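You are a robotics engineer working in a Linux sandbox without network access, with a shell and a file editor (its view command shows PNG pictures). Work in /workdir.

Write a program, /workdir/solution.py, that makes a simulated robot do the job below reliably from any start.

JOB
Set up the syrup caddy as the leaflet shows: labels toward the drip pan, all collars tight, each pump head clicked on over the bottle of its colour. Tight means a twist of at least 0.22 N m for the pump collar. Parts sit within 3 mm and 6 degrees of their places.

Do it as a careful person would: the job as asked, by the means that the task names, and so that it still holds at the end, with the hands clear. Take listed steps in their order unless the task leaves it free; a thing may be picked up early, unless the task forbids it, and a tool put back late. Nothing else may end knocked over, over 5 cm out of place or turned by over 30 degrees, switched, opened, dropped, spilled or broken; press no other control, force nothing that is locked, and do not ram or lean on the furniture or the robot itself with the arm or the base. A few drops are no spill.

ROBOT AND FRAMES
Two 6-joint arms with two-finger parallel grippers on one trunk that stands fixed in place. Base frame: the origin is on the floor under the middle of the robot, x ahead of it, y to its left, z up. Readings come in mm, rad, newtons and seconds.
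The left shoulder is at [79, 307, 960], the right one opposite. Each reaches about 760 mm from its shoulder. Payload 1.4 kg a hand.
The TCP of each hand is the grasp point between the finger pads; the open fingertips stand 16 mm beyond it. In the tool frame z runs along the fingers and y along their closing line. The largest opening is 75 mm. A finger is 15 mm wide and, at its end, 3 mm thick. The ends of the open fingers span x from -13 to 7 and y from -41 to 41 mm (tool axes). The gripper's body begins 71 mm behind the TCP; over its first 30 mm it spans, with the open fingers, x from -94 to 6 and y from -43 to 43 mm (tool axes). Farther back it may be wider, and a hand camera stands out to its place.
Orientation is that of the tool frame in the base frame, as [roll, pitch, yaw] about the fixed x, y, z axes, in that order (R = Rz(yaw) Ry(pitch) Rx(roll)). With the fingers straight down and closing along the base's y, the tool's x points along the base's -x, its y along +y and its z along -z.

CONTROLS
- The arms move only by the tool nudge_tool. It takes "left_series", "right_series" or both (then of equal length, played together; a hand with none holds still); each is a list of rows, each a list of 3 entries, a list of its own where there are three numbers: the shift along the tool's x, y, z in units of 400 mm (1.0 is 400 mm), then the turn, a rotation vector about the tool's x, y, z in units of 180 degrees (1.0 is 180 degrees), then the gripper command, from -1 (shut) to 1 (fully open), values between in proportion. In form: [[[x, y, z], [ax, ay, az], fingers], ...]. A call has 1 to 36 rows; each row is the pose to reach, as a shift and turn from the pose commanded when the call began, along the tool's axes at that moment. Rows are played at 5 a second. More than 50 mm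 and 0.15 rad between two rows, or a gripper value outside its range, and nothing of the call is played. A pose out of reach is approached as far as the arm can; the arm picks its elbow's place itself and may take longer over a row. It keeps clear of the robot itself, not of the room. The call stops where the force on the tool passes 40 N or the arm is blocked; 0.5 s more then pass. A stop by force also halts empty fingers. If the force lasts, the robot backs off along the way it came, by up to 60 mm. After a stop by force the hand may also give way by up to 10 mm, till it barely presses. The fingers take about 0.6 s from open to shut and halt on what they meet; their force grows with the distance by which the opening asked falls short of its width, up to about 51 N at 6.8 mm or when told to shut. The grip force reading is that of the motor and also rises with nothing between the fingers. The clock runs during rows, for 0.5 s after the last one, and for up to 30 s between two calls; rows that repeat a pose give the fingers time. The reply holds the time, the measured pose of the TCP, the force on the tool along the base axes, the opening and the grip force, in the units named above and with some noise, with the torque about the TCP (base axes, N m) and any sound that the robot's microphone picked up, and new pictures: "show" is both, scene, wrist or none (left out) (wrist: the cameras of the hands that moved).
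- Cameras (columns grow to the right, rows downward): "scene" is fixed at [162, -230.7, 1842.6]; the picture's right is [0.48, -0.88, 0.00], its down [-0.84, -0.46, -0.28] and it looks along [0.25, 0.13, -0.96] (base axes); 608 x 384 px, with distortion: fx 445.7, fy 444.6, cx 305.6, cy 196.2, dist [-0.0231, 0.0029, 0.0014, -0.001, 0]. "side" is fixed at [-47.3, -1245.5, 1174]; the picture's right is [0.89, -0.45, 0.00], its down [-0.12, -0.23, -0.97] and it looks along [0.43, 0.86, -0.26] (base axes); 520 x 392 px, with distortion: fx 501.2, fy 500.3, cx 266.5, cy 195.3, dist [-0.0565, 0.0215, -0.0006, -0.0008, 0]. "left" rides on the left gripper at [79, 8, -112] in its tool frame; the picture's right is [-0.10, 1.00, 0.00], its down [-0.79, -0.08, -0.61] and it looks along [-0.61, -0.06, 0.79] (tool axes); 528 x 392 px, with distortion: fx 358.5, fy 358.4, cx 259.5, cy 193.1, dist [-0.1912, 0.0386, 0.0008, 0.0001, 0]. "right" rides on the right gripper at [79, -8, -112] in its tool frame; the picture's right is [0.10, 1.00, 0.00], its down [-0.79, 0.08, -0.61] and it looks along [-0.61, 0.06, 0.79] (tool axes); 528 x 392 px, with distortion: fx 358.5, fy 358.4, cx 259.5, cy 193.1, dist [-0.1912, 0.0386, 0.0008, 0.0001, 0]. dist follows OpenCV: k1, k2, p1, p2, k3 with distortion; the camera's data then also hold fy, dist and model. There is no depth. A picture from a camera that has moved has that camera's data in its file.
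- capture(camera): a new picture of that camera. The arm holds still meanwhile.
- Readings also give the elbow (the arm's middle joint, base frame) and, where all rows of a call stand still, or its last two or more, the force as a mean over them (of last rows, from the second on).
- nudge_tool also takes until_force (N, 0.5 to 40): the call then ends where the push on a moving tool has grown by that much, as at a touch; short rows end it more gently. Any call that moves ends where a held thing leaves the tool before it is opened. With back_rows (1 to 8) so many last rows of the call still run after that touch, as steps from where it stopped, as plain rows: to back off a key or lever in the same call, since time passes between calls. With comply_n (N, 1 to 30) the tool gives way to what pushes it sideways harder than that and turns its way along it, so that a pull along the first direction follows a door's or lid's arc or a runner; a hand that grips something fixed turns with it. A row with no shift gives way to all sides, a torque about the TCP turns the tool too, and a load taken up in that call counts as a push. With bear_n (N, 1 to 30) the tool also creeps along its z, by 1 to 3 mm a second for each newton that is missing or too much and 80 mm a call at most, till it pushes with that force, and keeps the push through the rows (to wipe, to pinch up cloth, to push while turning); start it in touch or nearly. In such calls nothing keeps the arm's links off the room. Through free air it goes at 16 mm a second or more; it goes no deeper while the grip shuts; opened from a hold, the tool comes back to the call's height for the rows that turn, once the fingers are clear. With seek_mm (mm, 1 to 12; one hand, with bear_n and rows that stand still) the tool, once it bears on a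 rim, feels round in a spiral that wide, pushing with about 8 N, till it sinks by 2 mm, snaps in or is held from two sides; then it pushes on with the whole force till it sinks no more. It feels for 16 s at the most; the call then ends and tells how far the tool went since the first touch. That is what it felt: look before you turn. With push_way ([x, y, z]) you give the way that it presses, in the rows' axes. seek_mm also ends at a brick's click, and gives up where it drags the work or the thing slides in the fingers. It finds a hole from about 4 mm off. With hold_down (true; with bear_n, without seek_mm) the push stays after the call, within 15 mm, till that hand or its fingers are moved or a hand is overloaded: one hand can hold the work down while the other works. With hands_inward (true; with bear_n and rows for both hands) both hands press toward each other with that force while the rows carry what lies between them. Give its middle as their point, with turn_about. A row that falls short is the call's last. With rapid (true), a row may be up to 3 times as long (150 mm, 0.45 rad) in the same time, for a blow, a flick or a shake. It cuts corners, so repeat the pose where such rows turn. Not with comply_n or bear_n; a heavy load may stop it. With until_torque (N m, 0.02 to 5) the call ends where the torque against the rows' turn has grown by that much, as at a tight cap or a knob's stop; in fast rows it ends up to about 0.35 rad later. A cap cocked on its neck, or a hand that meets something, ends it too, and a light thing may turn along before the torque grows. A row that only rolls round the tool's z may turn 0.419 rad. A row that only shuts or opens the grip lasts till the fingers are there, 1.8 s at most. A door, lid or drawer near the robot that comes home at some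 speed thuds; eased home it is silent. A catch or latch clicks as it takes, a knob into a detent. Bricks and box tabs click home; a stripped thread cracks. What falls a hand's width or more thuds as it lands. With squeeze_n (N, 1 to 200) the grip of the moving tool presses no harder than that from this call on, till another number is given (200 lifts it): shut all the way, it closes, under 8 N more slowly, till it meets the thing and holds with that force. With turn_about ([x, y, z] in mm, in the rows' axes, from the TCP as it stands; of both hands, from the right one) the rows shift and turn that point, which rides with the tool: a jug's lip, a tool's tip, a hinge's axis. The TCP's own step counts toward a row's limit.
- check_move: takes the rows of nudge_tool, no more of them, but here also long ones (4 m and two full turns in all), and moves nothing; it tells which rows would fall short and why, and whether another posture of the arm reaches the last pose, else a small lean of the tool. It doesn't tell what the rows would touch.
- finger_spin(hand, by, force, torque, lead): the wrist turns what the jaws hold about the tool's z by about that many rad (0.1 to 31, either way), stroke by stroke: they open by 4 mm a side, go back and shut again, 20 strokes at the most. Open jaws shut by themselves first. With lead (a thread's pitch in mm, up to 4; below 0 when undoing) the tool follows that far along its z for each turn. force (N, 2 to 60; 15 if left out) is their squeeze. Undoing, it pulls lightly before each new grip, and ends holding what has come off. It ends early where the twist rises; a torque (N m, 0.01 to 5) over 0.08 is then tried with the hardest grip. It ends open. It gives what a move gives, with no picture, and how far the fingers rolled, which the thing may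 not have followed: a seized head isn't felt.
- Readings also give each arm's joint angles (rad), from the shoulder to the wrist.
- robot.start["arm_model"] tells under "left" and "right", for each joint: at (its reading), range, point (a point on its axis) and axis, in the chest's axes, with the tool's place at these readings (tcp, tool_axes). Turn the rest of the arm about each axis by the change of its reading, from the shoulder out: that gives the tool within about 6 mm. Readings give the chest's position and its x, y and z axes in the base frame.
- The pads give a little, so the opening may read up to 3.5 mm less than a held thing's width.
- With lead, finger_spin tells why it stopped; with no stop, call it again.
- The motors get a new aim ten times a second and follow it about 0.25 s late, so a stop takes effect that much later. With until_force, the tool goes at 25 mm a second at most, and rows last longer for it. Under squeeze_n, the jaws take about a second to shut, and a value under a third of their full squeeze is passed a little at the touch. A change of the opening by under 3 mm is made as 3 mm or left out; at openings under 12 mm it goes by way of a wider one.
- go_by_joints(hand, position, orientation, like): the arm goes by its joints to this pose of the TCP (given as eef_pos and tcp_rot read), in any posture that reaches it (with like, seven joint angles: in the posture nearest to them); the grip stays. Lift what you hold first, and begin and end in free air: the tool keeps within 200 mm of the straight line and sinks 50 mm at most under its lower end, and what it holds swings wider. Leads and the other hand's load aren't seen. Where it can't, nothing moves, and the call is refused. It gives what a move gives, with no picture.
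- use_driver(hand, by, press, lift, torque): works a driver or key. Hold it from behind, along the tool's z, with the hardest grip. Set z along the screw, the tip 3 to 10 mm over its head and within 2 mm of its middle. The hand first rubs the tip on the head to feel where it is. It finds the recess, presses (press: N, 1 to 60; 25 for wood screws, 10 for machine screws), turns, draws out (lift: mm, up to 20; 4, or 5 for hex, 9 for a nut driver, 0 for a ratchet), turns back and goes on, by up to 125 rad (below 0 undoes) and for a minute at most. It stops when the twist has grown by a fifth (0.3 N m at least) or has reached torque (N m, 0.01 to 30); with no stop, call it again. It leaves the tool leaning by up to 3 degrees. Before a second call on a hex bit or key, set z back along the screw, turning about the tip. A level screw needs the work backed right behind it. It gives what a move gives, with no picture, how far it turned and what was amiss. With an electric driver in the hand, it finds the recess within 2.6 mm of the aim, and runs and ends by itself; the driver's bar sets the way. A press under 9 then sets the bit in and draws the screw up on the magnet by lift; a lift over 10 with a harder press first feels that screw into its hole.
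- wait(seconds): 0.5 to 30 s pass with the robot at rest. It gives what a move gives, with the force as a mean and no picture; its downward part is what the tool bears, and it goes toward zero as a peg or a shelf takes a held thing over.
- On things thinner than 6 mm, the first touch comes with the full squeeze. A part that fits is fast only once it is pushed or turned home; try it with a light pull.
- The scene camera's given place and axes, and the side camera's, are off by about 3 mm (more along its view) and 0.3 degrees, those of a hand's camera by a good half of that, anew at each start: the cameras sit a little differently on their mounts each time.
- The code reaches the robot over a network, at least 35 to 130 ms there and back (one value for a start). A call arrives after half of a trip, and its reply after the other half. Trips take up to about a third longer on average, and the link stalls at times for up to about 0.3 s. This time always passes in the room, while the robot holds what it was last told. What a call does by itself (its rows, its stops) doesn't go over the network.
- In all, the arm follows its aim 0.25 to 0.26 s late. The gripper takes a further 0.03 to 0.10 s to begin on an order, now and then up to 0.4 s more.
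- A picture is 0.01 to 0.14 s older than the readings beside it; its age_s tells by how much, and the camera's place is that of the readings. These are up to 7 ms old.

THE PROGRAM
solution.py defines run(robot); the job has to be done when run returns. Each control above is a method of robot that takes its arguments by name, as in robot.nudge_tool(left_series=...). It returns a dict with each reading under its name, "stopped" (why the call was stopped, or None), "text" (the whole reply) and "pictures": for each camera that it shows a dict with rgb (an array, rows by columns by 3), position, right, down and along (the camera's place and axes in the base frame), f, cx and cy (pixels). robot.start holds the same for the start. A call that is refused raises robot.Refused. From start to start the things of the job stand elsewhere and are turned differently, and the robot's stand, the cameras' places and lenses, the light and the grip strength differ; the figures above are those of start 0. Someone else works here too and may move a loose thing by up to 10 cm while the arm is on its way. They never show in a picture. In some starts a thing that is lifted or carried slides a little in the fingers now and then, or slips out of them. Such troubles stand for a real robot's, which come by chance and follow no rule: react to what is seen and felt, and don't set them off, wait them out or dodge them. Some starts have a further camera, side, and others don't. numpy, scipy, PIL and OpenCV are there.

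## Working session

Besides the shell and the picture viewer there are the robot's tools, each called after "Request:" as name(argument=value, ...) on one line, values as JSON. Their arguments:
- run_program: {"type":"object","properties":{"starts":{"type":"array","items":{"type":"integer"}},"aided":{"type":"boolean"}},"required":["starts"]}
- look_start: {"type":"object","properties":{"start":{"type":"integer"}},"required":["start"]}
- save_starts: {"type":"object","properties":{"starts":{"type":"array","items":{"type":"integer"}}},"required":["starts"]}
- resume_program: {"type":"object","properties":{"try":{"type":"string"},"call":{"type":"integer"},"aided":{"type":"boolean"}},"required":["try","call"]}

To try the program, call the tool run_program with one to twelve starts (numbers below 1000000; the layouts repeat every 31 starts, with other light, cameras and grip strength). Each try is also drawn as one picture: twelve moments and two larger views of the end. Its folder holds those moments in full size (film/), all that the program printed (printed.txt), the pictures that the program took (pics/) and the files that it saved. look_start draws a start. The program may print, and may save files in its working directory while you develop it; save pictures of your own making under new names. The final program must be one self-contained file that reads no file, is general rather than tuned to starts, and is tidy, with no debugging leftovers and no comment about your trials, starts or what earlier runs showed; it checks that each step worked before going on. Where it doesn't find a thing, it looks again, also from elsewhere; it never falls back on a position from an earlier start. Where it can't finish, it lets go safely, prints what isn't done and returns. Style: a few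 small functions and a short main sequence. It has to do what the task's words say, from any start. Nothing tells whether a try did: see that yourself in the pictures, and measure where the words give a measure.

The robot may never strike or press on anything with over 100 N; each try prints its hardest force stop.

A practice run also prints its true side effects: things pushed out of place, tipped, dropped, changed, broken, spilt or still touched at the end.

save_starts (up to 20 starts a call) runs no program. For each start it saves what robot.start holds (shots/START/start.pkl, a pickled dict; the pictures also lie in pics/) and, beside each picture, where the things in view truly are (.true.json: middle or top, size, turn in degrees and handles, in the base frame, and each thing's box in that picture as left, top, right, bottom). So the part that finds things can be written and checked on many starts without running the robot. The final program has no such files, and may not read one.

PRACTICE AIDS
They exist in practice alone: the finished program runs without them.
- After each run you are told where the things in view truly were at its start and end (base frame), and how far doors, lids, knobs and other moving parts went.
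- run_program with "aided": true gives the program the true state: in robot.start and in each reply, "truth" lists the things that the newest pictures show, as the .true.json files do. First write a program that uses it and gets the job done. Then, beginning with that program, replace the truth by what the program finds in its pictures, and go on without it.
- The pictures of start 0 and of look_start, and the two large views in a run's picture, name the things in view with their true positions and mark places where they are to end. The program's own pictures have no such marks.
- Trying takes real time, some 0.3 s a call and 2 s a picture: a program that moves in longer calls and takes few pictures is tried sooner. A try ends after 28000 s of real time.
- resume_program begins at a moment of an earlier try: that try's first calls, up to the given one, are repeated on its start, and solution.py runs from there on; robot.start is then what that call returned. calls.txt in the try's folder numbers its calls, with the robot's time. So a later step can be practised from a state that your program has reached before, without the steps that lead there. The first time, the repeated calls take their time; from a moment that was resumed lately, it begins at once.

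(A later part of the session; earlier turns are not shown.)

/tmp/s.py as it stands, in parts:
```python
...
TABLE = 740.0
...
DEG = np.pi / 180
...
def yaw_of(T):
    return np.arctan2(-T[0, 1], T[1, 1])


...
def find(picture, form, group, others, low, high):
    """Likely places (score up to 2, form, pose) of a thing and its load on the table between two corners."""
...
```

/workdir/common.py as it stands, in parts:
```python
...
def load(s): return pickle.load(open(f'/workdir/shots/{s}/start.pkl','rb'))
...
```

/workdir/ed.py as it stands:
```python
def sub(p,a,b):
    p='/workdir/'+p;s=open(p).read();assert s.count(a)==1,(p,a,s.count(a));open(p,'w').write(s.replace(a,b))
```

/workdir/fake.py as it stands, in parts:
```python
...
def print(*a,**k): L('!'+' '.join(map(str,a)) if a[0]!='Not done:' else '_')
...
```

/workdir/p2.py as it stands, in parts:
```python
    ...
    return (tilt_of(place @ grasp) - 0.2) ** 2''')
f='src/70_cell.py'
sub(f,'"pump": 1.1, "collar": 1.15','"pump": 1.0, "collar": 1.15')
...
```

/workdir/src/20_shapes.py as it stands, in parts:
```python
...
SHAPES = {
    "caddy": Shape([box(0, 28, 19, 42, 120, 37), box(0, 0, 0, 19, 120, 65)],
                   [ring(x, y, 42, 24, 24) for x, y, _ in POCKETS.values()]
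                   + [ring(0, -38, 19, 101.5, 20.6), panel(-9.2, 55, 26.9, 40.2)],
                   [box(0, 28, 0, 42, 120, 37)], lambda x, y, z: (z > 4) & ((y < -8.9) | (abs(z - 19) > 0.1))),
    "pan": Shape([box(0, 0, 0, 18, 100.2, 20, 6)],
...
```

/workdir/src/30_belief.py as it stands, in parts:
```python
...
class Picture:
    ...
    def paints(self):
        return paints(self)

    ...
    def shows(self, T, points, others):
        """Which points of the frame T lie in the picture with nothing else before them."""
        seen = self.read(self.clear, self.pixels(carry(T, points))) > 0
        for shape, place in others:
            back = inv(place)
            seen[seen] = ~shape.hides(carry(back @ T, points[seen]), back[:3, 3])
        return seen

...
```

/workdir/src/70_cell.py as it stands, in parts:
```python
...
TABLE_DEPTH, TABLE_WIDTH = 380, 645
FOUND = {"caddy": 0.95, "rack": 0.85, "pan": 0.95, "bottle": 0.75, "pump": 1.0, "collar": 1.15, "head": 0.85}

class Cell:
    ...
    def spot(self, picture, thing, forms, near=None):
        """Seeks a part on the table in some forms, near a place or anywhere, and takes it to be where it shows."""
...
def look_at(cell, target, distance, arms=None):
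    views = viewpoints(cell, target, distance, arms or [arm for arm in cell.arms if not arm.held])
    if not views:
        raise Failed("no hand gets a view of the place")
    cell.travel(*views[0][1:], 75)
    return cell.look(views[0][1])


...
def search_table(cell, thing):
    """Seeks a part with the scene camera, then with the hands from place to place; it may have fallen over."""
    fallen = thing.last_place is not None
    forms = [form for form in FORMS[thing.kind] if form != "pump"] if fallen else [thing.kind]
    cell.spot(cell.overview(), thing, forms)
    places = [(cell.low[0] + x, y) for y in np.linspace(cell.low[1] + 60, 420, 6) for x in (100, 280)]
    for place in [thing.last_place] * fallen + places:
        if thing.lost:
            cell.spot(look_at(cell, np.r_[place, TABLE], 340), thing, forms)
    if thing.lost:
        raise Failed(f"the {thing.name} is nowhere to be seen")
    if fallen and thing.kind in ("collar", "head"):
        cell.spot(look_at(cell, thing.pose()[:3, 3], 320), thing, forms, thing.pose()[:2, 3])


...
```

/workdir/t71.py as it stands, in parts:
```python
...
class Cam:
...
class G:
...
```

```bash
cd /workdir && sed -n 34,69p runs/029_start314/say.txt | cut -c1-220; echo; sed -n 34,60p runs/029_start317/say.txt | cut -c1-220; echo; sed -n 75,125p runs/029_start316/say.txt | cut -c1-220
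```

```text
[12 29s] #### prepare pump None
[12 29s] pick pump right tilt 20 cost 0 to [340.  22. 755.]
[15 34s]   look pump q=0.67 true[ 363 -379  819] z752 yaw-82 tilt0 e-t[6.8 2.4 0.2] | caddy 0.71
[17 36s]   look pump q=0.65 true[ 363 -379  819] z752 yaw-82 tilt0 e-t[6.7 2.1 0.2] | caddy 0.70
[19 39s]   reached miss [ 0.3  0.4 -1.4]
[21 44s]   picked w 13.00
[25 54s] == right pump real 58 cpu 9
[26 55s]    tw tip[339.9  21.4 923.2] lag[ 0.3 -0.   1.6] F[0.0, -0.1, -0.5] M[0.02, -0.01, -0.01] w0.0
[30 63s]   find lying pump None [(0.85, 353, 60), (0.68, 449, 346)] was None None
[32 68s]   look pump LOST | caddy 0.64
[32 68s]   find lying pump None [(1.0, 352, 62), (0.59, 617, -398)] was None None
[32 68s] #### found pump<lying pump> q=0.44 true[349  61 749] z729 yaw-21 tilt84 e-t[2.9 1.3 0.5]
[32 68s] stand up pump lying pump
[32 68s] pick pump right tilt 16 cost 6.50 to [ 307. -356.  743.]
[36 83s]   look pump<lying pump> q=0.64 true[349  61 749] z729 yaw-21 tilt84 e-t[4.2 1.  0.2] | caddy None
[38 85s]   look pump<lying pump> q=0.66 true[349  61 749] z729 yaw-21 tilt84 e-t[4.2 0.9 0.2] | caddy None
[39 87s]   reached miss [-0.7 -0.4 -1.8]
[41 91s]   picked w 14.00
[43 96s]   look pump q=0.61 true[ 333 -300  769] z749 yaw-31 tilt85 e-t[5.4 1.7 0. ] | caddy 0.74
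[45 99s]    f [-0.  -0.  -1.5]  tip[ 346.7 -282.2  750.8] lag[-2.1 -1.2 -7.7] F[-1.7, -0.2, 8.1] M[0.03, 0.07, 0.0] w14.0
[49 103s]   look pump<lying pump> q=0.60 true[ 338 -303  749] z726 yaw-31 tilt85 e-t[4.3 1.5 0.5] | caddy 0.64
[49 103s] pick pump right tilt 32 cost 3.80 to [ 368. -376.  752.]
[51 107s]   look pump<lying pump> q=0.63 true[ 338 -303  749] z726 yaw-31 tilt85 e-t[3.8 1.3 0.4] | caddy None
[53 109s]   look pump<lying pump> q=0.63 true[ 338 -303  749] z726 yaw-31 tilt85 e-t[3.5 1.1 0.4] | caddy None
[54 111s]   reached miss [-0.3 -0.6 -0.6]
[56 115s]   picked w 13.00
[59 121s]   look pump q=0.48 true[ 362 -378  928] z861 yaw-107 tilt1 e-t[ 4.3  2.  -0.6] | caddy None rel [ -1.   -2.  108.3   0.1   0.2   0.1]
[64 127s]   lined [ -0.3   2.3 106.3   0.7  -0.1  -0. ]
[65 130s]    h [-0.  -1.8 93.6 -0.3  0.   0.1]
[65 130s]    h [-0.  -1.8 93.6 -0.3  0.   0.1]
[66 132s] !! nudge_tool ('stopped in row 9 (right hand): the held thing left the tool; the commanded pose is now the measured one', [])
[67 132s] XX stopped in row 9 (right hand): the held thing left the tool; the commanded pose is now the measured one
[70 137s]    tw tip[ 370.1 -379.7  968. ] lag[ 0.1 -0.8  2. ] F[-0.2, 0.2, 0.0] M[0.0, 0.0, 0.01] w0.0
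[75 145s]   look pump q=0.62 true[ 363 -378  819] z752 yaw-103 tilt0 e-t[4.4 2.  0.6] | caddy 0.70
[75 145s] #### found pump q=0.62 true[ 363 -378  819] z752 yaw-103 tilt0 e-t[4.4 2.  0.6]
[77 148s] #### result True pump q=0.62 true[ 363 -378  819] z752 yaw-103 tilt0 e-t[4.4 2.  0.6]

[12 29s] #### prepare pump None
[12 29s] pick pump right tilt 20 cost 0 to [ 380. -169.  755.]
[15 33s]   look pump q=0.70 true[ 420 -278  819] z752 yaw-73 tilt0 e-t[5.5 1.  0.4] | caddy 0.71
[17 36s]   look pump q=0.69 true[ 420 -278  819] z752 yaw-73 tilt0 e-t[5.5 0.9 0.4] | caddy 0.70
[18 38s]   reached miss [1.1 0.9 0.4]
[20 43s]   picked w 13.00
[24 51s] == right pump real 54 cpu 9
[25 52s]    tw tip[ 378.9 -169.1  923.7] lag[-0.2  0.4  1.7] F[0.8, -0.9, -0.5] M[-0.01, -0.02, -0.02] w0.0
[29 59s]   find lying pump None [(1.0, 347, -196), (0.73, 499, 396)] was None None
[29 59s] #### found pump<lying pump> q=0.40 true[ 341 -199  749] z728 yaw-50 tilt84 e-t[6.2 2.  0.5]
[29 59s] stand up pump lying pump
[29 59s] pick pump right tilt 1 cost 5.51 to [ 340. -162.  743.]
[32 67s]   look pump<lying pump> q=0.67 true[ 341 -199  749] z728 yaw-50 tilt84 e-t[5.  1.2 0.5] | caddy None
[34 69s]   look pump<lying pump> q=0.61 true[ 341 -199  749] z728 yaw-50 tilt84 e-t[4.9 1.1 0.5] | caddy None
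[37 74s]   reached miss [-1.9 -0.2 -1.8]
[38 76s] !! nudge_tool ('stopped in row 1 (right hand): the held thing left the tool; the commanded pose is now the measured one', [])
[39 77s] XX stopped in row 1 (right hand): the held thing left the tool; the commanded pose is now the measured one
[40 78s]    tw tip[ 338.2 -206.7  756.6] lag[0.8 1.5 1.2] F[0.0, 0.3, -0.6] M[0.0, 0.0, -0.01] w0.0
[42 81s] #### found pump<lying pump> q=0.61 true[ 342 -200  749] z728 yaw-50 tilt85 e-t[3.9 2.1 0.5]
[42 81s] stand up pump lying pump
[42 81s] pick pump right tilt 1 cost 5.50 to [ 340. -162.  743.]
[45 85s]   look pump<lying pump> q=0.68 true[ 342 -200  749] z728 yaw-50 tilt85 e-t[4.  1.6 0.5] | caddy None
[47 87s]   look pump<lying pump> q=0.64 true[ 342 -200  749] z728 yaw-50 tilt85 e-t[3.8 1.3 0.5] | caddy None
[48 90s]   reached miss [ 0.4 -0.2  0.9]
[50 94s]   picked w 14.10
[52 96s]   look pump q=0.57 true[ 334 -229  770] z749 yaw-1 tilt84 e-t[4.2 0.9 0. ] | caddy None
[54 100s]    f [-0.  -0.  -1.5]  tip[ 336.5 -248.2  745.5] lag[-0.9  2.8 -7.1] F[-0.5, -1.4, 4.2] M[0.11, 0.03, 0.01] w14.1

[81 148s] #### prepare blue bottle None
[81 148s] pick blue bottle left tilt 15 cost 0 to [300. 148. 780.]
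[84 155s]   find bottle red [(1.01, 413, 212), (0.85, 399, 212)] was [407.9 173.2] 0.14
[84 155s]   look blue bottle q=0.78 true[320 139 803] z740 yaw87 tilt0 e-t[-0.5 -0.2  0.7] dyaw -0.4 | caddy 0.68 [-3.7  0.   0.  -0.5]
[86 157s]   look blue bottle q=0.72 true[320 139 803] z740 yaw87 tilt0 e-t[-0.5 -0.3  0.6] dyaw -0.5 | caddy 0.62 [-3.7  0.   0.  -1.1]
[88 160s]   reached miss [ 1.  -0.3  0.9]
[90 164s]   picked w 44.30
[94 173s] == right blue bottle real 172 cpu 23
[95 174s]    tw tip[303.1 147.4 916.7] lag[-0.8  1.1 -1.8] F[0.1, -0.4, 0.8] M[-0.01, 0.01, -0.02] w0.0
[99 180s]   find bottle blue [(0.57, 356, 117), (0.28, 406, 115)] was None None
[99 180s]   find lying bottle blue [(1.2, 394, 115), (1.18, 393, 115)] was None None
[99 180s] #### found blue bottle<lying bottle> q=0.51 true[393 116 763] z740 yaw91 tilt90 e-t[ 0.2 -0.8 -0.4] dyaw 0.2
[99 180s] stand up blue bottle lying bottle
[99 180s] pick red bottle left tilt 20 cost 1.86 to [300. -32. 740.]
[102 193s]   find bottle red [(1.44, 430, 224), (1.43, 429, 225)] was [413.1 212.1] 0.15
[102 193s]   find head yellow [(1.07, 400, 68), (1.06, 400, 69)] was [398.5  84.5] -0.01
[102 193s]   look red bottle q=0.79 true[429 225 803] z740 yaw77 tilt0 e-t[ 1.1 -0.   0.7] dyaw -0.5 | caddy 0.71 [ 0.   0.  -0.6  0. ]
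[102 193s] XX the red bottle has moved
[102 193s] #### found blue bottle<lying bottle> q=0.80 true[393 116 763] z740 yaw91 tilt90 e-t[-0.6 -1.1 -0.4] dyaw -0.0
[102 193s] stand up blue bottle lying bottle
[102 193s] pick yellow head left tilt 10 cost 2.47 to [300. -32. 740.]
[105 207s]   look yellow head q=0.70 true[407  56 752] z740 yaw22 tilt0 e-t[-0.1 -0.9  0.5] dyaw -0.7 | caddy 0.83
[107 209s]   look yellow head q=0.74 true[407  56 752] z740 yaw22 tilt0 e-t[-0.1 -1.   0.5] dyaw -0.7 | caddy None
[109 212s]   reached miss [ 0.9 -0.3  2.3]
[111 216s]   picked w 25.70
[113 218s]   look yellow head q=0.73 true[313 -40 775] z762 yaw62 tilt1 e-t[-1.2 -0.3 -0.3] dyaw -1.3 | caddy 0.54
[115 222s]    f [-0.  -0.  -1.5]  tip[299.6 -30.2 749.1] lag[ -4.9   2.6 -13.2] F[0.1, 1.9, 6.4] M[-0.03, 0.08, 0.0] w25.7
[119 226s]   look yellow head q=0.76 true[314 -38 752] z740 yaw61 tilt0 e-t[-1.1  0.1  0.5] dyaw -0.7 | caddy 0.71
[119 226s] pick red head right tilt 15 cost 2.24 to [280.  48. 740.]
[123 238s]   find head red [(1.48, 384, 47), (1.47, 384, 47)] was [311.6  56.5] -0.05
[123 238s]   look red head q=0.77 true[373  42 752] z740 yaw-61 tilt0 e-t[-1.  -1.5  0.5] dyaw -0.1 | caddy None
[123 238s] XX the red head has moved
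[123 238s] #### found blue bottle<lying bottle> q=0.81 true[393 116 763] z740 yaw91 tilt90 e-t[ 0.  -1.3 -0.3] dyaw -0.0
[123 238s] stand up blue bottle lying bottle
[123 238s] pick blue bottle left tilt 20 cost 4.63 to [320. 191. 763.]
[127 252s]   look blue bottle<lying bottle> q=0.89 true[393 116 763] z740 yaw91 tilt90 e-t[ 0.  -1.2 -0.2] dyaw -0.0 | caddy 0.66 [0. 0. 0. 0.]
[129 254s]   look blue bottle<lying bottle> q=0.91 true[393 116 763] z740 yaw91 tilt90 e-t[-0.  -1.2 -0.2] dyaw -0.0 | caddy 0.65 [0. 0. 0. 0.]
[131 258s]   reached miss [-0.3 -0.8  1.1]
[133 261s]   picked w 44.30
[135 265s]   look blue bottle q=0.89 true[317 128 783] z759 yaw1 tilt90 e-t[ 0.7 -0.3  0. ] dyaw -0.9 | caddy 0.70 [ 0.   0.   0.  -0.5]
[137 269s]    f [-0.  -0.  -1.5]  tip[319.3 126.9 761.1] lag[ 0.5  0.4 -7.4] F[-0.7, 1.5, 6.2] M[-0.29, 0.15, -0.03] w44.3
[141 273s]   look blue bottle<lying bottle> q=0.87 true[319 128 763] z740 yaw1 tilt90 e-t[ 0.3 -0.5 -0.4] dyaw -0.8 | caddy 0.67 [ 0.   0.   0.  -0.5]
[141 273s] pick blue bottle right tilt 40 cost 2.47 to [ 380. -252.  740.]
[145 288s]   look blue bottle<lying bottle> q=0.82 true[319 128 763] z740 yaw1 tilt90 e-t[-0.  -0.8 -0.5] dyaw -0.9 | caddy None [ 0.   0.   0.  -0.5]
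[147 290s]   look blue bottle<lying bottle> q=0.81 true[319 128 763] z740 yaw1 tilt90 e-t[-0.1 -0.8 -0.6] dyaw -0.9 | caddy None [ 0.   0.   0.  -0.5]
[148 292s]   reached miss [-0.2 -0.4 -1.2]
[150 295s]   picked w 44.30
[152 301s]   look blue bottle q=0.76 true[ 382 -250  819] z756 yaw30 tilt2 e-t[-3.2 -0.2  0.7] dyaw -0.7 | caddy 0.59 [ 0.   0.   0.  -0.5]
[154 304s]    f [-0.  -0.  -1.5]  tip[ 379.4 -252.4  801.9] lag[ 3.4 -0.4  1.8] F[-0.2, -1.5, 1.7] M[0.09, 0.07, 0.01] w44.3
[158 308s]   look blue bottle q=0.78 true[ 384 -253  803] z740 yaw31 tilt0 e-t[-4.1  0.3  0.7] dyaw -0.4 | caddy 0.59 [ 0.   0.   0.  -0.9]
[160 315s] #### result True blue bottle q=0.78 true[ 384 -253  803] z740 yaw31 tilt0 e-t[-4.1  0.3  0.7] dyaw -0.4
```

```bash
cd /workdir && ls runs/029_start316/o | sed -n 1,60p | tr '\n' ' '; ls runs/029_start317/o | sed -n 30,80p | tr '\n' ' '; cat mont.py | head -30; cat t71.py
```

```text
0003.jpg 0003.pkl 0005.jpg 0005.pkl 0007.jpg 0007.pkl 0010.jpg 0010.pkl 0012.jpg 0012.pkl 0015.jpg 0015.pkl 0017.jpg 0017.pkl 0024.cell 0029.jpg 0029.pkl 0032.jpg 0032.pkl 0035.jpg 0035.pkl 0037.jpg 0037.pkl 0044.jpg 0044.pkl 0050.jpg 0050.pkl 0052.jpg 0052.pkl 0054.jpg 0054.pkl 0060.jpg 0060.pkl 0068.jpg 0068.pkl 0079.jpg 0079.pkl 0081.jpg 0081.pkl 0084.jpg 0084.pkl 0086.jpg 0086.pkl 0094.cell 0099.jpg 0099.pkl 0102.jpg 0102.pkl 0105.jpg 0105.pkl 0107.jpg 0107.pkl 0113.jpg 0113.pkl 0119.jpg 0119.pkl 0123.jpg 0123.pkl 0127.jpg 0127.pkl 0060.jpg 0060.pkl 0062.jpg 0062.pkl 0068.jpg 0068.pkl 0075.jpg 0075.pkl 0087.jpg 0087.pkl 0089.jpg 0089.pkl 0092.jpg 0092.pkl 0094.jpg 0094.pkl 0101.cell 0107.jpg 0107.pkl 0110.jpg 0110.pkl 0112.jpg 0112.pkl 0119.cell 0124.jpg 0124.pkl 0127.jpg 0127.pkl 0129.jpg 0129.pkl 0131.jpg 0131.pkl 0133.jpg 0133.pkl 0135.jpg 0135.pkl 0137.jpg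 0137.pkl 0139.jpg 0139.pkl 0141.jpg 0141.pkl 0143.jpg 0143.pkl 0145.jpg 0145.pkl 0149.jpg 0149.pkl 0151.jpg 0151.pkl 0153.jpg import sys,cv2,numpy as np,os
def mont(ims,cols,scale=1.0,names=None):
    out=[]
    h=max(i.shape[0] for i in ims);w=max(i.shape[1] for i in ims)
    for k,im in enumerate(ims):
        c=np.zeros((h,w,3),np.uint8);c[:im.shape[0],:im.shape[1]]=im
        c=cv2.resize(c,None,fx=scale,fy=scale,interpolation=cv2.INTER_CUBIC if scale>1 else cv2.INTER_AREA)
        if names: cv2.putText(c,str(names[k]),(3,14),0,0.5,(0,255,255),1)
        out.append(c)
    while len(out)%cols: out.append(out[0]*0)
    return np.vstack([np.hstack(out[i:i+cols]) for i in range(0,len(out),cols)])
if __name__=='__main__':
    cols=int(sys.argv[1]);sc=float(sys.argv[2]);fs=sys.argv[3:]
    cv2.imwrite('/workdir/view/a.png',mont([cv2.imread(f) for f in fs],cols,sc,[os.path.basename(f)[:-4] for f in fs]))
import pickle,glob,cv2,numpy as np,sys
for f in sorted(glob.glob('src/[1-4]*.py')): exec(open(f).read())
class Cam:
    def __init__(s,p): s.p=p;s.table=p['table']
    def pose(s): return s.p['cam']
    def local(s): return s.p['mount']
class G:
    def __init__(s,k,c): s.kind=k;s.colour=c
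def scores(d,kind,colour,near,skip=None,half=60):
    p=d['post'];pic=Picture(d['data'],Cam(p),p['opening']);back=inv(p['cam'])
    others=[(SHAPES[t[0]],back@t[2]) for t in p['things'] if t is not skip]
    out=[]
    for form in FORMS[kind][kind=='pump':]:
        r=[v for v in find(pic,form,[G(kind,colour)],others,near-half,near+half) if norm(v[2][:2,3]-near)<30]
        out.append(max([v[0] for v in r]+[0]))
    return out
if __name__=='__main__':
  rows=[]
  for f in sorted(glob.glob('runs/027_*/d/*.pkl')):
    d=pickle.load(open(f,'rb'));x=d['truth']
    if x['centre'][2]<700 or d['kind']=='pan': continue
    s=scores(d,d['kind'],d['colour'],np.array(x['centre'][:2]))
    rows.append((d['kind'],f.split('_')[-1][:-4],x['tilt'],' '.join('%.2f'%v for v in s)))
  import itertools
  for key,g in itertools.groupby(sorted(rows),key=lambda r:(r[0],r[1])): print(key,' | '.join('%d: %s'%r[2:] for r in g))
```

```bash
cd /workdir && python mont.py 2 0.7 runs/029_start316/o/0177.jpg runs/029_start316/o/0180.jpg runs/029_start317/o/0124.jpg runs/029_start317/o/0127.jpg
```

```text
(no output)
```

View /workdir/view/a.png

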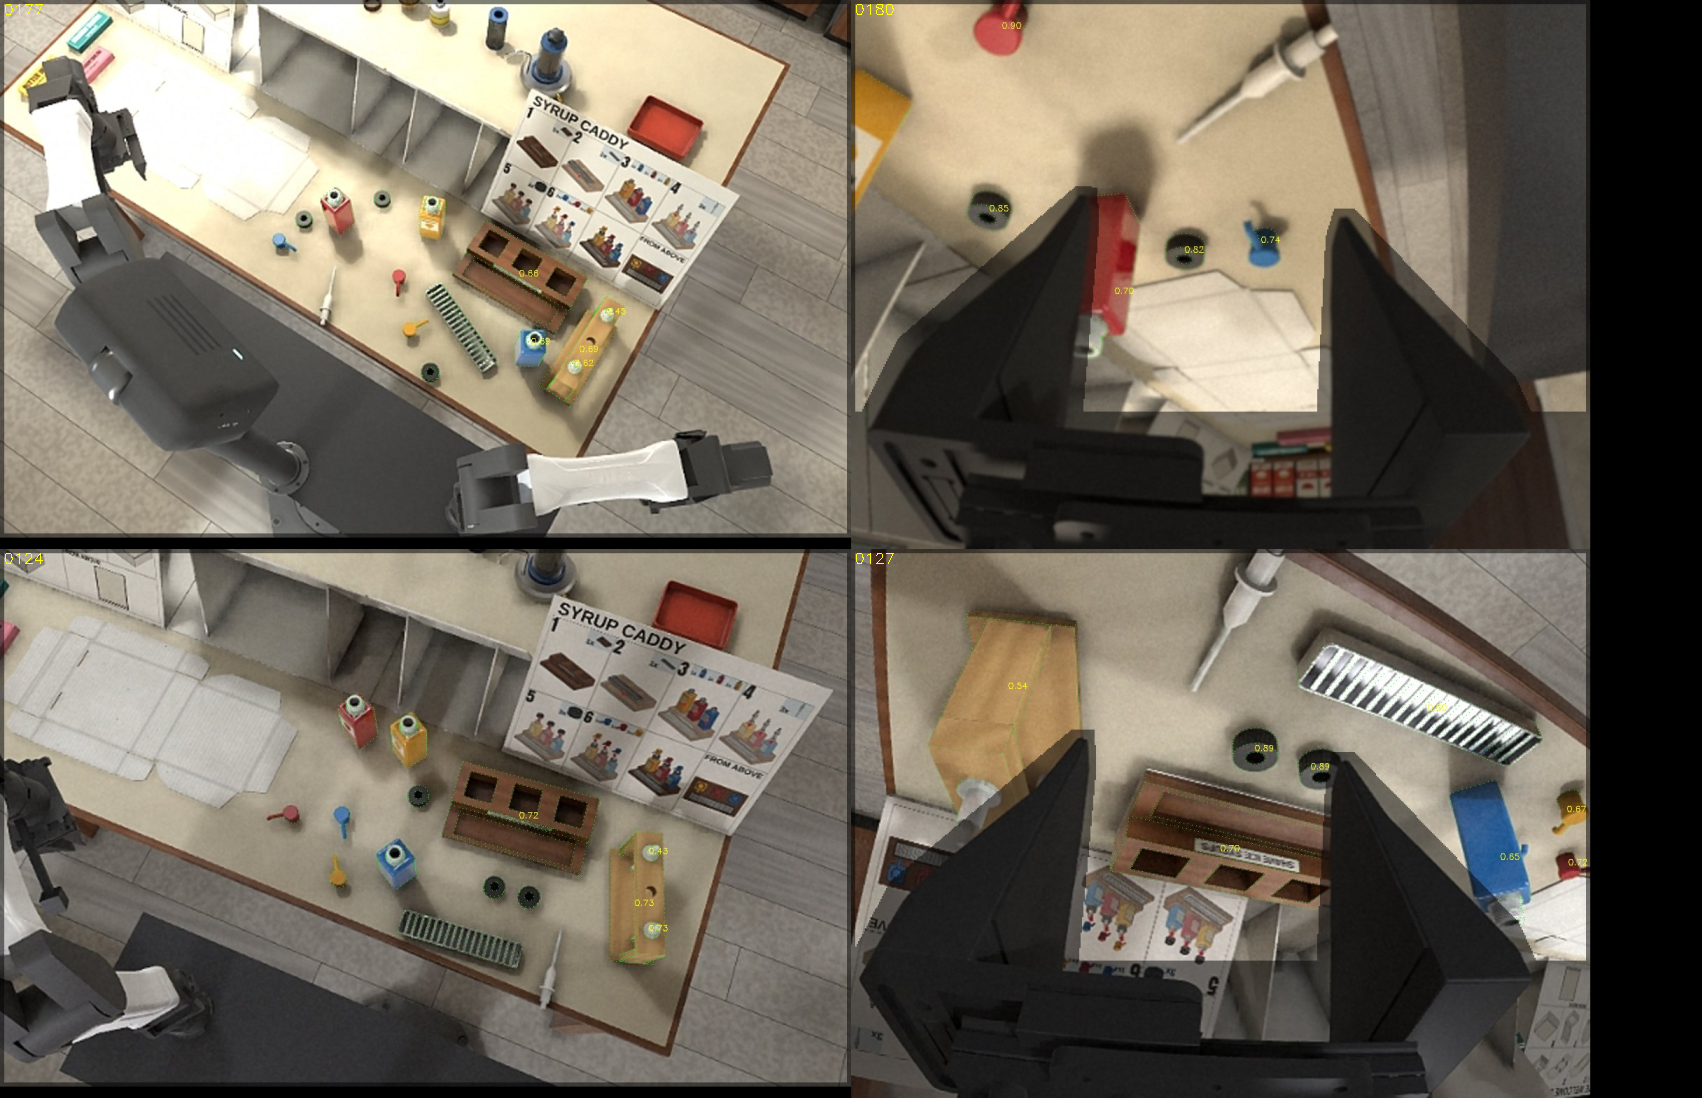

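```bash
cd /workdir && cat > t74.py <<'EOF'
from t71 import *
def tr(d):
    return [x for x in d['truth'] if x['name'].endswith('syrup pump') and x['tilt']>60]
for f in sorted(glob.glob('runs/029_*/o/*.pkl')):
    d=pickle.load(open(f,'rb'));p=d['post']
    L=tr(d)
    if not L or any(t[0]=='lying pump' or t[3] for t in d['pre']['things']): continue
    x=L[0];near=np.array(x['centre'][:2])
    pic=Picture(d['data'],Cam(p),p['opening']);back=inv(p['cam'])
    if not pic.shows(back,np.array([x['centre']],float),()).any(): continue
    others=[(SHAPES[t[0]],back@t[2]) for t in p['things'] if t[0]!='lying pump']
    r=find(pic,'lying pump',[G('pump',None)],others,near-40,near+40)
    r=sorted(r,key=lambda v:-v[0])[:1]
    print(f[14:],p['side'],np.round(x['centre']),x['tilt'],'low',p['low'][0],[(round(float(s),2),T[:2,3].round(),round(yaw_of(T)/DEG)) for s,_,T in r])
    if f[-8:-4] in('0180','0127') :
        cv2.imwrite('view/p_%s.png'%f[-8:-4],np.hstack([d['data']['rgb'][...,::-1],np.dstack([pic.paints['pump'],pic.paints['table'],0*pic.paints['pump']])*255]).astype(np.uint8))
EOF
python t74.py | head -70
```

```text
314/o/0030.pkl None [349.  61. 749.] 84 low 224.0 [(0.85, array([353.,  61.]), 71)]
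314/o/0032.pkl left [349.  61. 749.] 84 low 224.0 [(1.01, array([353.,  62.]), 71)]
314/o/0112.pkl None [325. -21. 749.] 84 low 224.0 [(0.87, array([328., -19.]), -109)]
314/o/0115.pkl left [325. -21. 749.] 84 low 224.0 [(1.05, array([326., -19.]), -107)]
315/o/0030.pkl None [461. -21. 749.] 84 low 276.0 [(1.02, array([464., -24.]), 55)]
315/o/0111.pkl None [486. -51. 768.] 94 low 276.0 []
315/o/0114.pkl right [486. -51. 768.] 94 low 276.0 []
315/o/0118.pkl right [486. -51. 768.] 94 low 276.0 []
315/o/0120.pkl right [486. -51. 768.] 94 low 276.0 []
315/o/0122.pkl right [486. -51. 768.] 94 low 276.0 [(0.69, array([496., -40.]), -10)]
315/o/0124.pkl right [486. -51. 768.] 94 low 276.0 []
315/o/0126.pkl right [486. -51. 768.] 94 low 276.0 []
315/o/0143.pkl None [486. -51. 768.] 94 low 276.0 []
315/o/0145.pkl right [486. -51. 768.] 94 low 276.0 []
315/o/0147.pkl right [486. -51. 768.] 94 low 276.0 []
315/o/0149.pkl right [486. -51. 768.] 94 low 276.0 []
315/o/0151.pkl right [486. -51. 768.] 94 low 276.0 []
315/o/0153.pkl right [486. -51. 768.] 94 low 276.0 [(0.73, array([496., -40.]), -10)]
315/o/0155.pkl right [486. -51. 768.] 94 low 276.0 []
315/o/0157.pkl right [486. -51. 768.] 94 low 276.0 []
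315/o/0173.pkl None [486. -51. 768.] 94 low 276.0 []
315/o/0175.pkl right [486. -51. 768.] 94 low 276.0 []
315/o/0179.pkl right [486. -51. 768.] 94 low 276.0 []
315/o/0181.pkl right [486. -51. 768.] 94 low 276.0 []
315/o/0183.pkl right [486. -51. 768.] 94 low 276.0 [(0.72, array([495., -40.]), -10)]
315/o/0185.pkl right [486. -51. 768.] 94 low 276.0 []
315/o/0187.pkl right [486. -51. 768.] 94 low 276.0 []
315/o/0203.pkl None [486. -51. 768.] 94 low 276.0 []
315/o/0205.pkl right [486. -51. 768.] 94 low 276.0 []
315/o/0209.pkl right [486. -51. 768.] 94 low 276.0 []
315/o/0211.pkl right [486. -51. 768.] 94 low 276.0 []
315/o/0213.pkl right [486. -51. 768.] 94 low 276.0 [(0.77, array([497., -40.]), -10)]
315/o/0215.pkl right [486. -51. 768.] 94 low 276.0 []
315/o/0217.pkl right [486. -51. 768.] 94 low 276.0 []
315/o/0233.pkl None [486. -51. 768.] 94 low 276.0 []
315/o/0235.pkl right [486. -51. 768.] 94 low 276.0 []
315/o/0239.pkl right [486. -51. 768.] 94 low 276.0 []
315/o/0241.pkl right [486. -51. 768.] 94 low 276.0 []
315/o/0243.pkl right [486. -51. 768.] 94 low 276.0 [(0.72, array([496., -40.]), -10)]
315/o/0245.pkl right [486. -51. 768.] 94 low 276.0 []
315/o/0247.pkl right [486. -51. 768.] 94 low 276.0 []
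315/o/0262.pkl None [486. -51. 768.] 94 low 276.0 []
315/o/0282.pkl None [486. -51. 768.] 94 low 276.0 []
316/o/0029.pkl None [322.   4. 749.] 84 low 218.0 [(0.97, array([322.,   5.]), 65)]
316/o/0032.pkl right [322.   4. 749.] 84 low 218.0 [(1.19, array([318.,   4.]), 62)]
316/o/0177.pkl None [279. 149. 749.] 84 low 218.0 [(0.9, array([282., 152.]), -156)]
316/o/0180.pkl right [279. 149. 749.] 84 low 218.0 [(0.75, array([257., 141.]), -156)]
316/o/0186.pkl right [279. 149. 749.] 84 low 218.0 [(0.86, array([278., 151.]), -154)]
316/o/0194.pkl right [279. 149. 749.] 84 low 218.0 [(1.11, array([279., 150.]), -156)]
316/o/0209.pkl None [279. 149. 749.] 84 low 218.0 [(0.89, array([280., 151.]), -156)]
316/o/0211.pkl right [279. 149. 749.] 84 low 218.0 [(1.11, array([279., 150.]), -156)]
316/o/0217.pkl right [279. 149. 749.] 84 low 218.0 [(0.65, array([243., 148.]), -163)]
316/o/0225.pkl right [279. 149. 749.] 84 low 218.0 [(1.07, array([279., 150.]), -156)]
316/o/0239.pkl None [279. 149. 749.] 84 low 218.0 [(0.89, array([281., 151.]), -156)]
316/o/0241.pkl right [279. 149. 749.] 84 low 218.0 [(1.1, array([279., 150.]), -156)]
316/o/0247.pkl right [279. 149. 749.] 84 low 218.0 [(0.9, array([278., 151.]), -154)]
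316/o/0255.pkl right [279. 149. 749.] 84 low 218.0 [(1.05, array([279., 151.]), -155)]
316/o/0269.pkl None [279. 149. 749.] 84 low 218.0 [(0.89, array([281., 152.]), -156)]
316/o/0271.pkl right [279. 149. 749.] 84 low 218.0 [(1.12, array([279., 150.]), -156)]
316/o/0277.pkl right [279. 149. 749.] 84 low 218.0 [(0.88, array([279., 151.]), -155)]
316/o/0285.pkl right [279. 149. 749.] 84 low 218.0 [(1.05, array([279., 150.]), -156)]
316/o/0299.pkl None [279. 149. 749.] 84 low 218.0 [(0.9, array([280., 151.]), -156)]
316/o/0301.pkl right [279. 149. 749.] 84 low 218.0 [(0.76, array([258., 140.]), -159)]
316/o/0307.pkl right [279. 149. 749.] 84 low 218.0 [(0.9, array([279., 152.]), -154)]
316/o/0315.pkl right [279. 149. 749.] 84 low 218.0 [(1.06, array([279., 150.]), -156)]
316/o/0328.pkl None [279. 149. 749.] 84 low 218.0 [(0.9, array([280., 151.]), -156)]
316/o/0349.pkl None [271. 173. 749.] 84 low 218.0 [(0.6, array([245., 170.]), -172)]
317/o/0029.pkl None [ 341. -199.  749.] 84 low 276.0 [(1.0, array([ 347., -197.]), -139)]
317/o/0124.pkl None [ 329. -172.  749.] 84 low 276.0 [(0.75, array([ 309., -173.]), -171)]
317/o/0127.pkl right [ 329. -172.  749.] 84 low 276.0 [(1.16, array([ 333., -172.]), -175)]
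```

```bash
cd /workdir && cat ed.py && python - <<'EOF'
from ed import sub
sub('src/70_cell.py',"""            cell.spot(look_at(cell, np.r_[place, TABLE], 340), thing, forms)
""","""            cell.spot(look_at(cell, np.r_[place, TABLE], 340), thing, forms, np.array(place))
""")
EOF
cat > t75.py <<'EOF'
from t71 import *
import time
def tr(d):
    return [x for x in d['truth'] if x['name'].endswith('syrup pump') and x['tilt']>60]
for f in sorted(glob.glob('runs/029_start31[467]/o/*.pkl')):
    d=pickle.load(open(f,'rb'));p=d['post']
    L=tr(d)
    if not L or not p['side'] or any(t[0]=='lying pump' or t[3] for t in d['pre']['things']): continue
    n=int(f[-8:-4])
    if n>210: continue
    x=L[0]
    cam=p['cam'];way=p['tool'][:3,:3]@np.array([-np.sin(0.35),0,np.cos(0.35)]);near=(cam[:3,3]+way*340)[:2]
    pic=Picture(d['data'],Cam(p),p['opening']);back=inv(p['cam'])
    others=[(SHAPES[t[0]],back@t[2]) for t in p['things'] if t[0]!='lying pump']
    lo,hi=np.clip([near-125,near+125],p['low'],p['high'])
    r=find(pic,'lying pump',[G('pump',None)],others,lo,hi)
    r=sorted(r,key=lambda v:-v[0])[:1]
    print(f[14:],p['side'],np.round(x['centre']),'near',near.round(),[(round(float(s),2),T[:2,3].round(),round(yaw_of(T)/DEG)) for s,_,T in r])
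EOF
python t75.py | head -70
```

```text
def sub(p,a,b):
    p='/workdir/'+p;s=open(p).read();assert s.count(a)==1,(p,a,s.count(a));open(p,'w').write(s.replace(a,b))
314/o/0032.pkl left [349.  61. 749.] near [333.  24.] [(1.01, array([352.,  62.]), 70)]
314/o/0115.pkl left [325. -21. 749.] near [339.  28.] [(1.01, array([328., -20.]), -111)]
316/o/0032.pkl right [322.   4. 749.] near [299. -36.] [(1.19, array([318.,   4.]), 62)]
316/o/0180.pkl right [279. 149. 749.] near [318. 160.] [(0.76, array([248., 138.]), -161)]
316/o/0182.pkl right [279. 149. 749.] near [ 315. -312.] []
316/o/0184.pkl right [279. 149. 749.] near [ 495. -309.] [(0.46, array([ 604., -380.]), -71)]
316/o/0186.pkl right [279. 149. 749.] near [ 312. -166.] [(0.32, array([ 209., -138.]), 132)]
316/o/0188.pkl right [279. 149. 749.] near [ 493. -167.] [(0.54, array([612., -39.]), 36)]
316/o/0190.pkl right [279. 149. 749.] near [314. -22.] [(0.32, array([208., -46.]), 132)]
316/o/0192.pkl right [279. 149. 749.] near [502. -22.] [(0.51, array([598., -16.]), 18)]
316/o/0194.pkl right [279. 149. 749.] near [312. 127.] [(1.11, array([279., 150.]), -156)]
316/o/0196.pkl right [279. 149. 749.] near [499. 123.] [(0.4, array([597., -14.]), -27)]
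316/o/0198.pkl right [279. 149. 749.] near [314. 270.] [(0.79, array([369., 369.]), -43)]
316/o/0202.pkl left [279. 149. 749.] near [494. 273.] [(0.64, array([476., 342.]), 171)]
316/o/0204.pkl left [279. 149. 749.] near [321. 421.] [(0.79, array([431., 340.]), 176)]
316/o/0206.pkl left [279. 149. 749.] near [488. 419.] [(0.61, array([558., 440.]), 101)]
317/o/0127.pkl right [ 329. -172.  749.] near [ 376. -174.] [(1.17, array([ 333., -172.]), -175)]
317/o/0129.pkl right [ 329. -172.  749.] near [ 375. -230.] [(0.71, array([ 272., -168.]), -173)]
317/o/0131.pkl right [ 329. -172.  749.] near [ 556. -226.] [(0.55, array([ 659., -181.]), 5)]
317/o/0133.pkl right [ 329. -172.  749.] near [377. -97.] [(0.32, array([269., -49.]), 162)]
317/o/0135.pkl right [ 329. -172.  749.] near [ 557. -103.] [(0.4, array([ 656., -185.]), 1)]
317/o/0137.pkl right [ 329. -172.  749.] near [376.  31.] [(0.44, array([258.,  19.]), 126)]
317/o/0139.pkl right [ 329. -172.  749.] near [553.  29.] []
317/o/0141.pkl right [ 329. -172.  749.] near [376. 163.] [(0.71, array([264., 302.]), 100)]
317/o/0143.pkl right [ 329. -172.  749.] near [556. 156.] [(0.36, array([670.,  24.]), -12)]
317/o/0145.pkl right [ 329. -172.  749.] near [376. 290.] [(0.78, array([265., 398.]), -99)]
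317/o/0149.pkl left [ 329. -172.  749.] near [560. 290.] [(0.56, array([551., 394.]), -180)]
317/o/0151.pkl left [ 329. -172.  749.] near [377. 419.] [(0.76, array([379., 509.]), 83)]
317/o/0153.pkl left [ 329. -172.  749.] near [555. 419.] [(0.62, array([579., 438.]), 68)]
317/o/0158.pkl right [ 329. -172.  749.] near [ 379. -170.] [(1.18, array([ 333., -172.]), -175)]
317/o/0160.pkl right [ 329. -172.  749.] near [ 374. -228.] [(0.73, array([ 271., -168.]), -173)]
317/o/0162.pkl right [ 329. -172.  749.] near [ 552. -225.] [(0.58, array([ 659., -181.]), 4)]
317/o/0164.pkl right [ 329. -172.  749.] near [379. -98.] [(0.29, array([265., -41.]), 160)]
317/o/0166.pkl right [ 329. -172.  749.] near [ 557. -104.] [(0.37, array([ 658., -185.]), -3)]
317/o/0168.pkl right [ 329. -172.  749.] near [376.  31.] [(0.41, array([260.,  22.]), 135)]
317/o/0170.pkl right [ 329. -172.  749.] near [556.  27.] []
317/o/0172.pkl right [ 329. -172.  749.] near [376. 163.] [(0.39, array([262., 167.]), 139)]
317/o/0174.pkl right [ 329. -172.  749.] near [560. 158.] [(0.37, array([667.,  22.]), -7)]
317/o/0176.pkl right [ 329. -172.  749.] near [374. 289.] [(0.77, array([483., 392.]), 179)]
317/o/0179.pkl left [ 329. -172.  749.] near [558. 292.] [(0.62, array([541., 393.]), 177)]
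317/o/0181.pkl left [ 329. -172.  749.] near [380. 418.] [(0.78, array([378., 508.]), 84)]
317/o/0183.pkl left [ 329. -172.  749.] near [554. 417.] [(0.66, array([580., 438.]), 70)]
317/o/0188.pkl right [ 329. -172.  749.] near [ 375. -170.] [(1.23, array([ 333., -172.]), -175)]
317/o/0190.pkl right [ 329. -172.  749.] near [ 377. -230.] [(0.71, array([ 273., -168.]), -173)]
317/o/0192.pkl right [ 329. -172.  749.] near [ 553. -228.] [(0.64, array([ 660., -189.]), 18)]
317/o/0194.pkl right [ 329. -172.  749.] near [380. -98.] [(0.29, array([265., -43.]), 159)]
317/o/0196.pkl right [ 329. -172.  749.] near [ 556. -102.] [(0.44, array([671.,  13.]), 41)]
317/o/0198.pkl right [ 329. -172.  749.] near [377.  35.] [(0.37, array([261.,  24.]), 138)]
317/o/0200.pkl right [ 329. -172.  749.] near [555.  26.] []
317/o/0202.pkl right [ 329. -172.  749.] near [375. 159.] [(0.66, array([264., 297.]), 101)]
317/o/0204.pkl right [ 329. -172.  749.] near [556. 160.] [(0.38, array([671.,  28.]), 7)]
317/o/0206.pkl right [ 329. -172.  749.] near [376. 291.] [(0.76, array([482., 393.]), 176)]
317/o/0209.pkl left [ 329. -172.  749.] near [557. 295.] [(0.63, array([539., 392.]), 178)]
```

```bash
cd /workdir && sed -i 's/"pump": 1.0, "collar": 1.15/"pump": 0.95, "collar": 1.15/' src/70_cell.py && grep -n "^FOUND" src/70_cell.py && cat mk.sh f.sh && ./mk.sh && wc -l solution.py && time ./f.sh "range(0,31,2)" "range(1,31,2)" 2>&1 | tail -45
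```

```text
10:FOUND = {"caddy": 0.95, "rack": 0.85, "pan": 0.95, "bottle": 0.75, "pump": 0.95, "collar": 1.15, "head": 0.85}
#!/bin/bash
# ./mk.sh eN.py : experiment build (no main);  ./mk.sh dbg : main + logging;  ./mk.sh : final build
if [ "$1" = dbg ]; then cat src/*.py dbg.py dbg_run.py > solution.py
elif [ -n "$1" ]; then cat src/[1-8]*.py dbg.py $1 > solution.py; else cat src/*.py > solution.py; fi
python3 -m py_compile solution.py && wc -l solution.py
./both.sh fake.py "$1" "$2" | sed 's/ pu:r[23][05]//g; s/ co:[lr][123][05]//g; s/ he:r15//g; s/ he:l[123][05] v//g; s/ T[lr]1[05]\/\(1[6-9][0-9]\|2[0-9][0-9]\)//g; s/ bo:[lr][123][05]//g; s/ [ov]\b//g' | cut -c1-250
2041 solution.py
2041 solution.py
0 931s 93p cpu14 pa:r10 DRAG[-45 -40] over5 Tr15/149
1 986s 99p cpu22 pa:r10 DRAG[-105   20] over0 pa:r10
2 998s 101p cpu18 pa:r15 DRAG[-90 -20] over9 DRAG[-30   0] over0
3 954s 96p cpu16 pa:r20 DRAG[-120  -40] over0 Tr15/150 he:l15 he:l30(6)
4 920s 90p cpu14 pa:r10 DRAG[-60 -40] over6 Tr15/140
5 990s 101p cpu21 pa:r20 DRAG[-165  -20] over0
6 907s 89p cpu15 pa:r15 DRAG[-90   0] over0
7 991s 100p cpu27 pa:r20 DRAG[-150    0] over0 he:l15 he:l5
8 854s 83p cpu12 pa:r10 DRAG[-30   0] over0
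9 932s 92p cpu15 pa:r10 DRAG[-45   0] over0
10 925s 91p cpu17 pa:l20 DRAG[-150  -40] over0 he:l15 he:l15
11 969s 98p cpu20 DRAG[-30 -60] over0 pa:r20 DRAG[-180    0] over0 Tr15/150
12 937s 93p cpu17 pa:r15 DRAG[-150  -60] over0
13 945s 92p cpu13 DRAG[-30   0] over0 pa:r20 DRAG[-60   0] over0
14 1052s 112p cpu22 DRAG[-30   0] over0 pa:r15 DRAG[-120    0] over0 bo:l45 Tr15/150
15 1081s 112p cpu21 DRAG[-30   0] over0 pa:r15 DRAG[-105  -40] over0 bo:l50
16 884s 85p cpu12 pa:r10 DRAG[-75   0] over0
17 903s 88p cpu13 pa:r15 DRAG[-90   0] over0
18 958s 93p cpu17 pa:r15 DRAG[-165    0] over0
19 944s 92p cpu14 pa:r15 DRAG[-105  -40] over2 Tr15/140
20 1029s 106p cpu21 DRAG[-45 -60] over0 pa:r25 DRAG[-165    0] over19 Tr20/130 he:l30(7) he:l15
21 985s 101p cpu20 pa:r15 DRAG[-60 -20] over0 pa:r25 DRAG[-45 -20] over0 he:l40
22 944s 93p cpu28 pa:r20 DRAG[-150   20] over3 Tl15/150 he:l15 he:l10(11)
23 929s 92p cpu14 pa:r15 DRAG[-120    0] over0
24 885s 90p cpu13 pa:r10 DRAG[-15 -20] over0 he:r10
25 957s 93p cpu14 pa:r20 DRAG[-150  -20] over0 he:r10
26 1032s 106p cpu19 pa:r30 DRAG[-120  -80] over28 bo:l5 pu:r40 Tl20/130 Tr20/130 he:l20(7) he:r25(9)
27 996s 101p cpu18 pa:r15 DRAG[-60 -60] over0
28 969s 98p cpu16 pa:r10 DRAG[-30   0] over0 he:l40
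29 1027s 104p cpu24 pa:r10 DRAG[-75 -20] over0 pa:r15 co:l5 Tr15/150 he:l30(6)
30 903s 87p cpu11 pa:r10 DRAG[-30   0] over0
real	4m38.882s
user	8m52.713s
sys	0m10.856s
```

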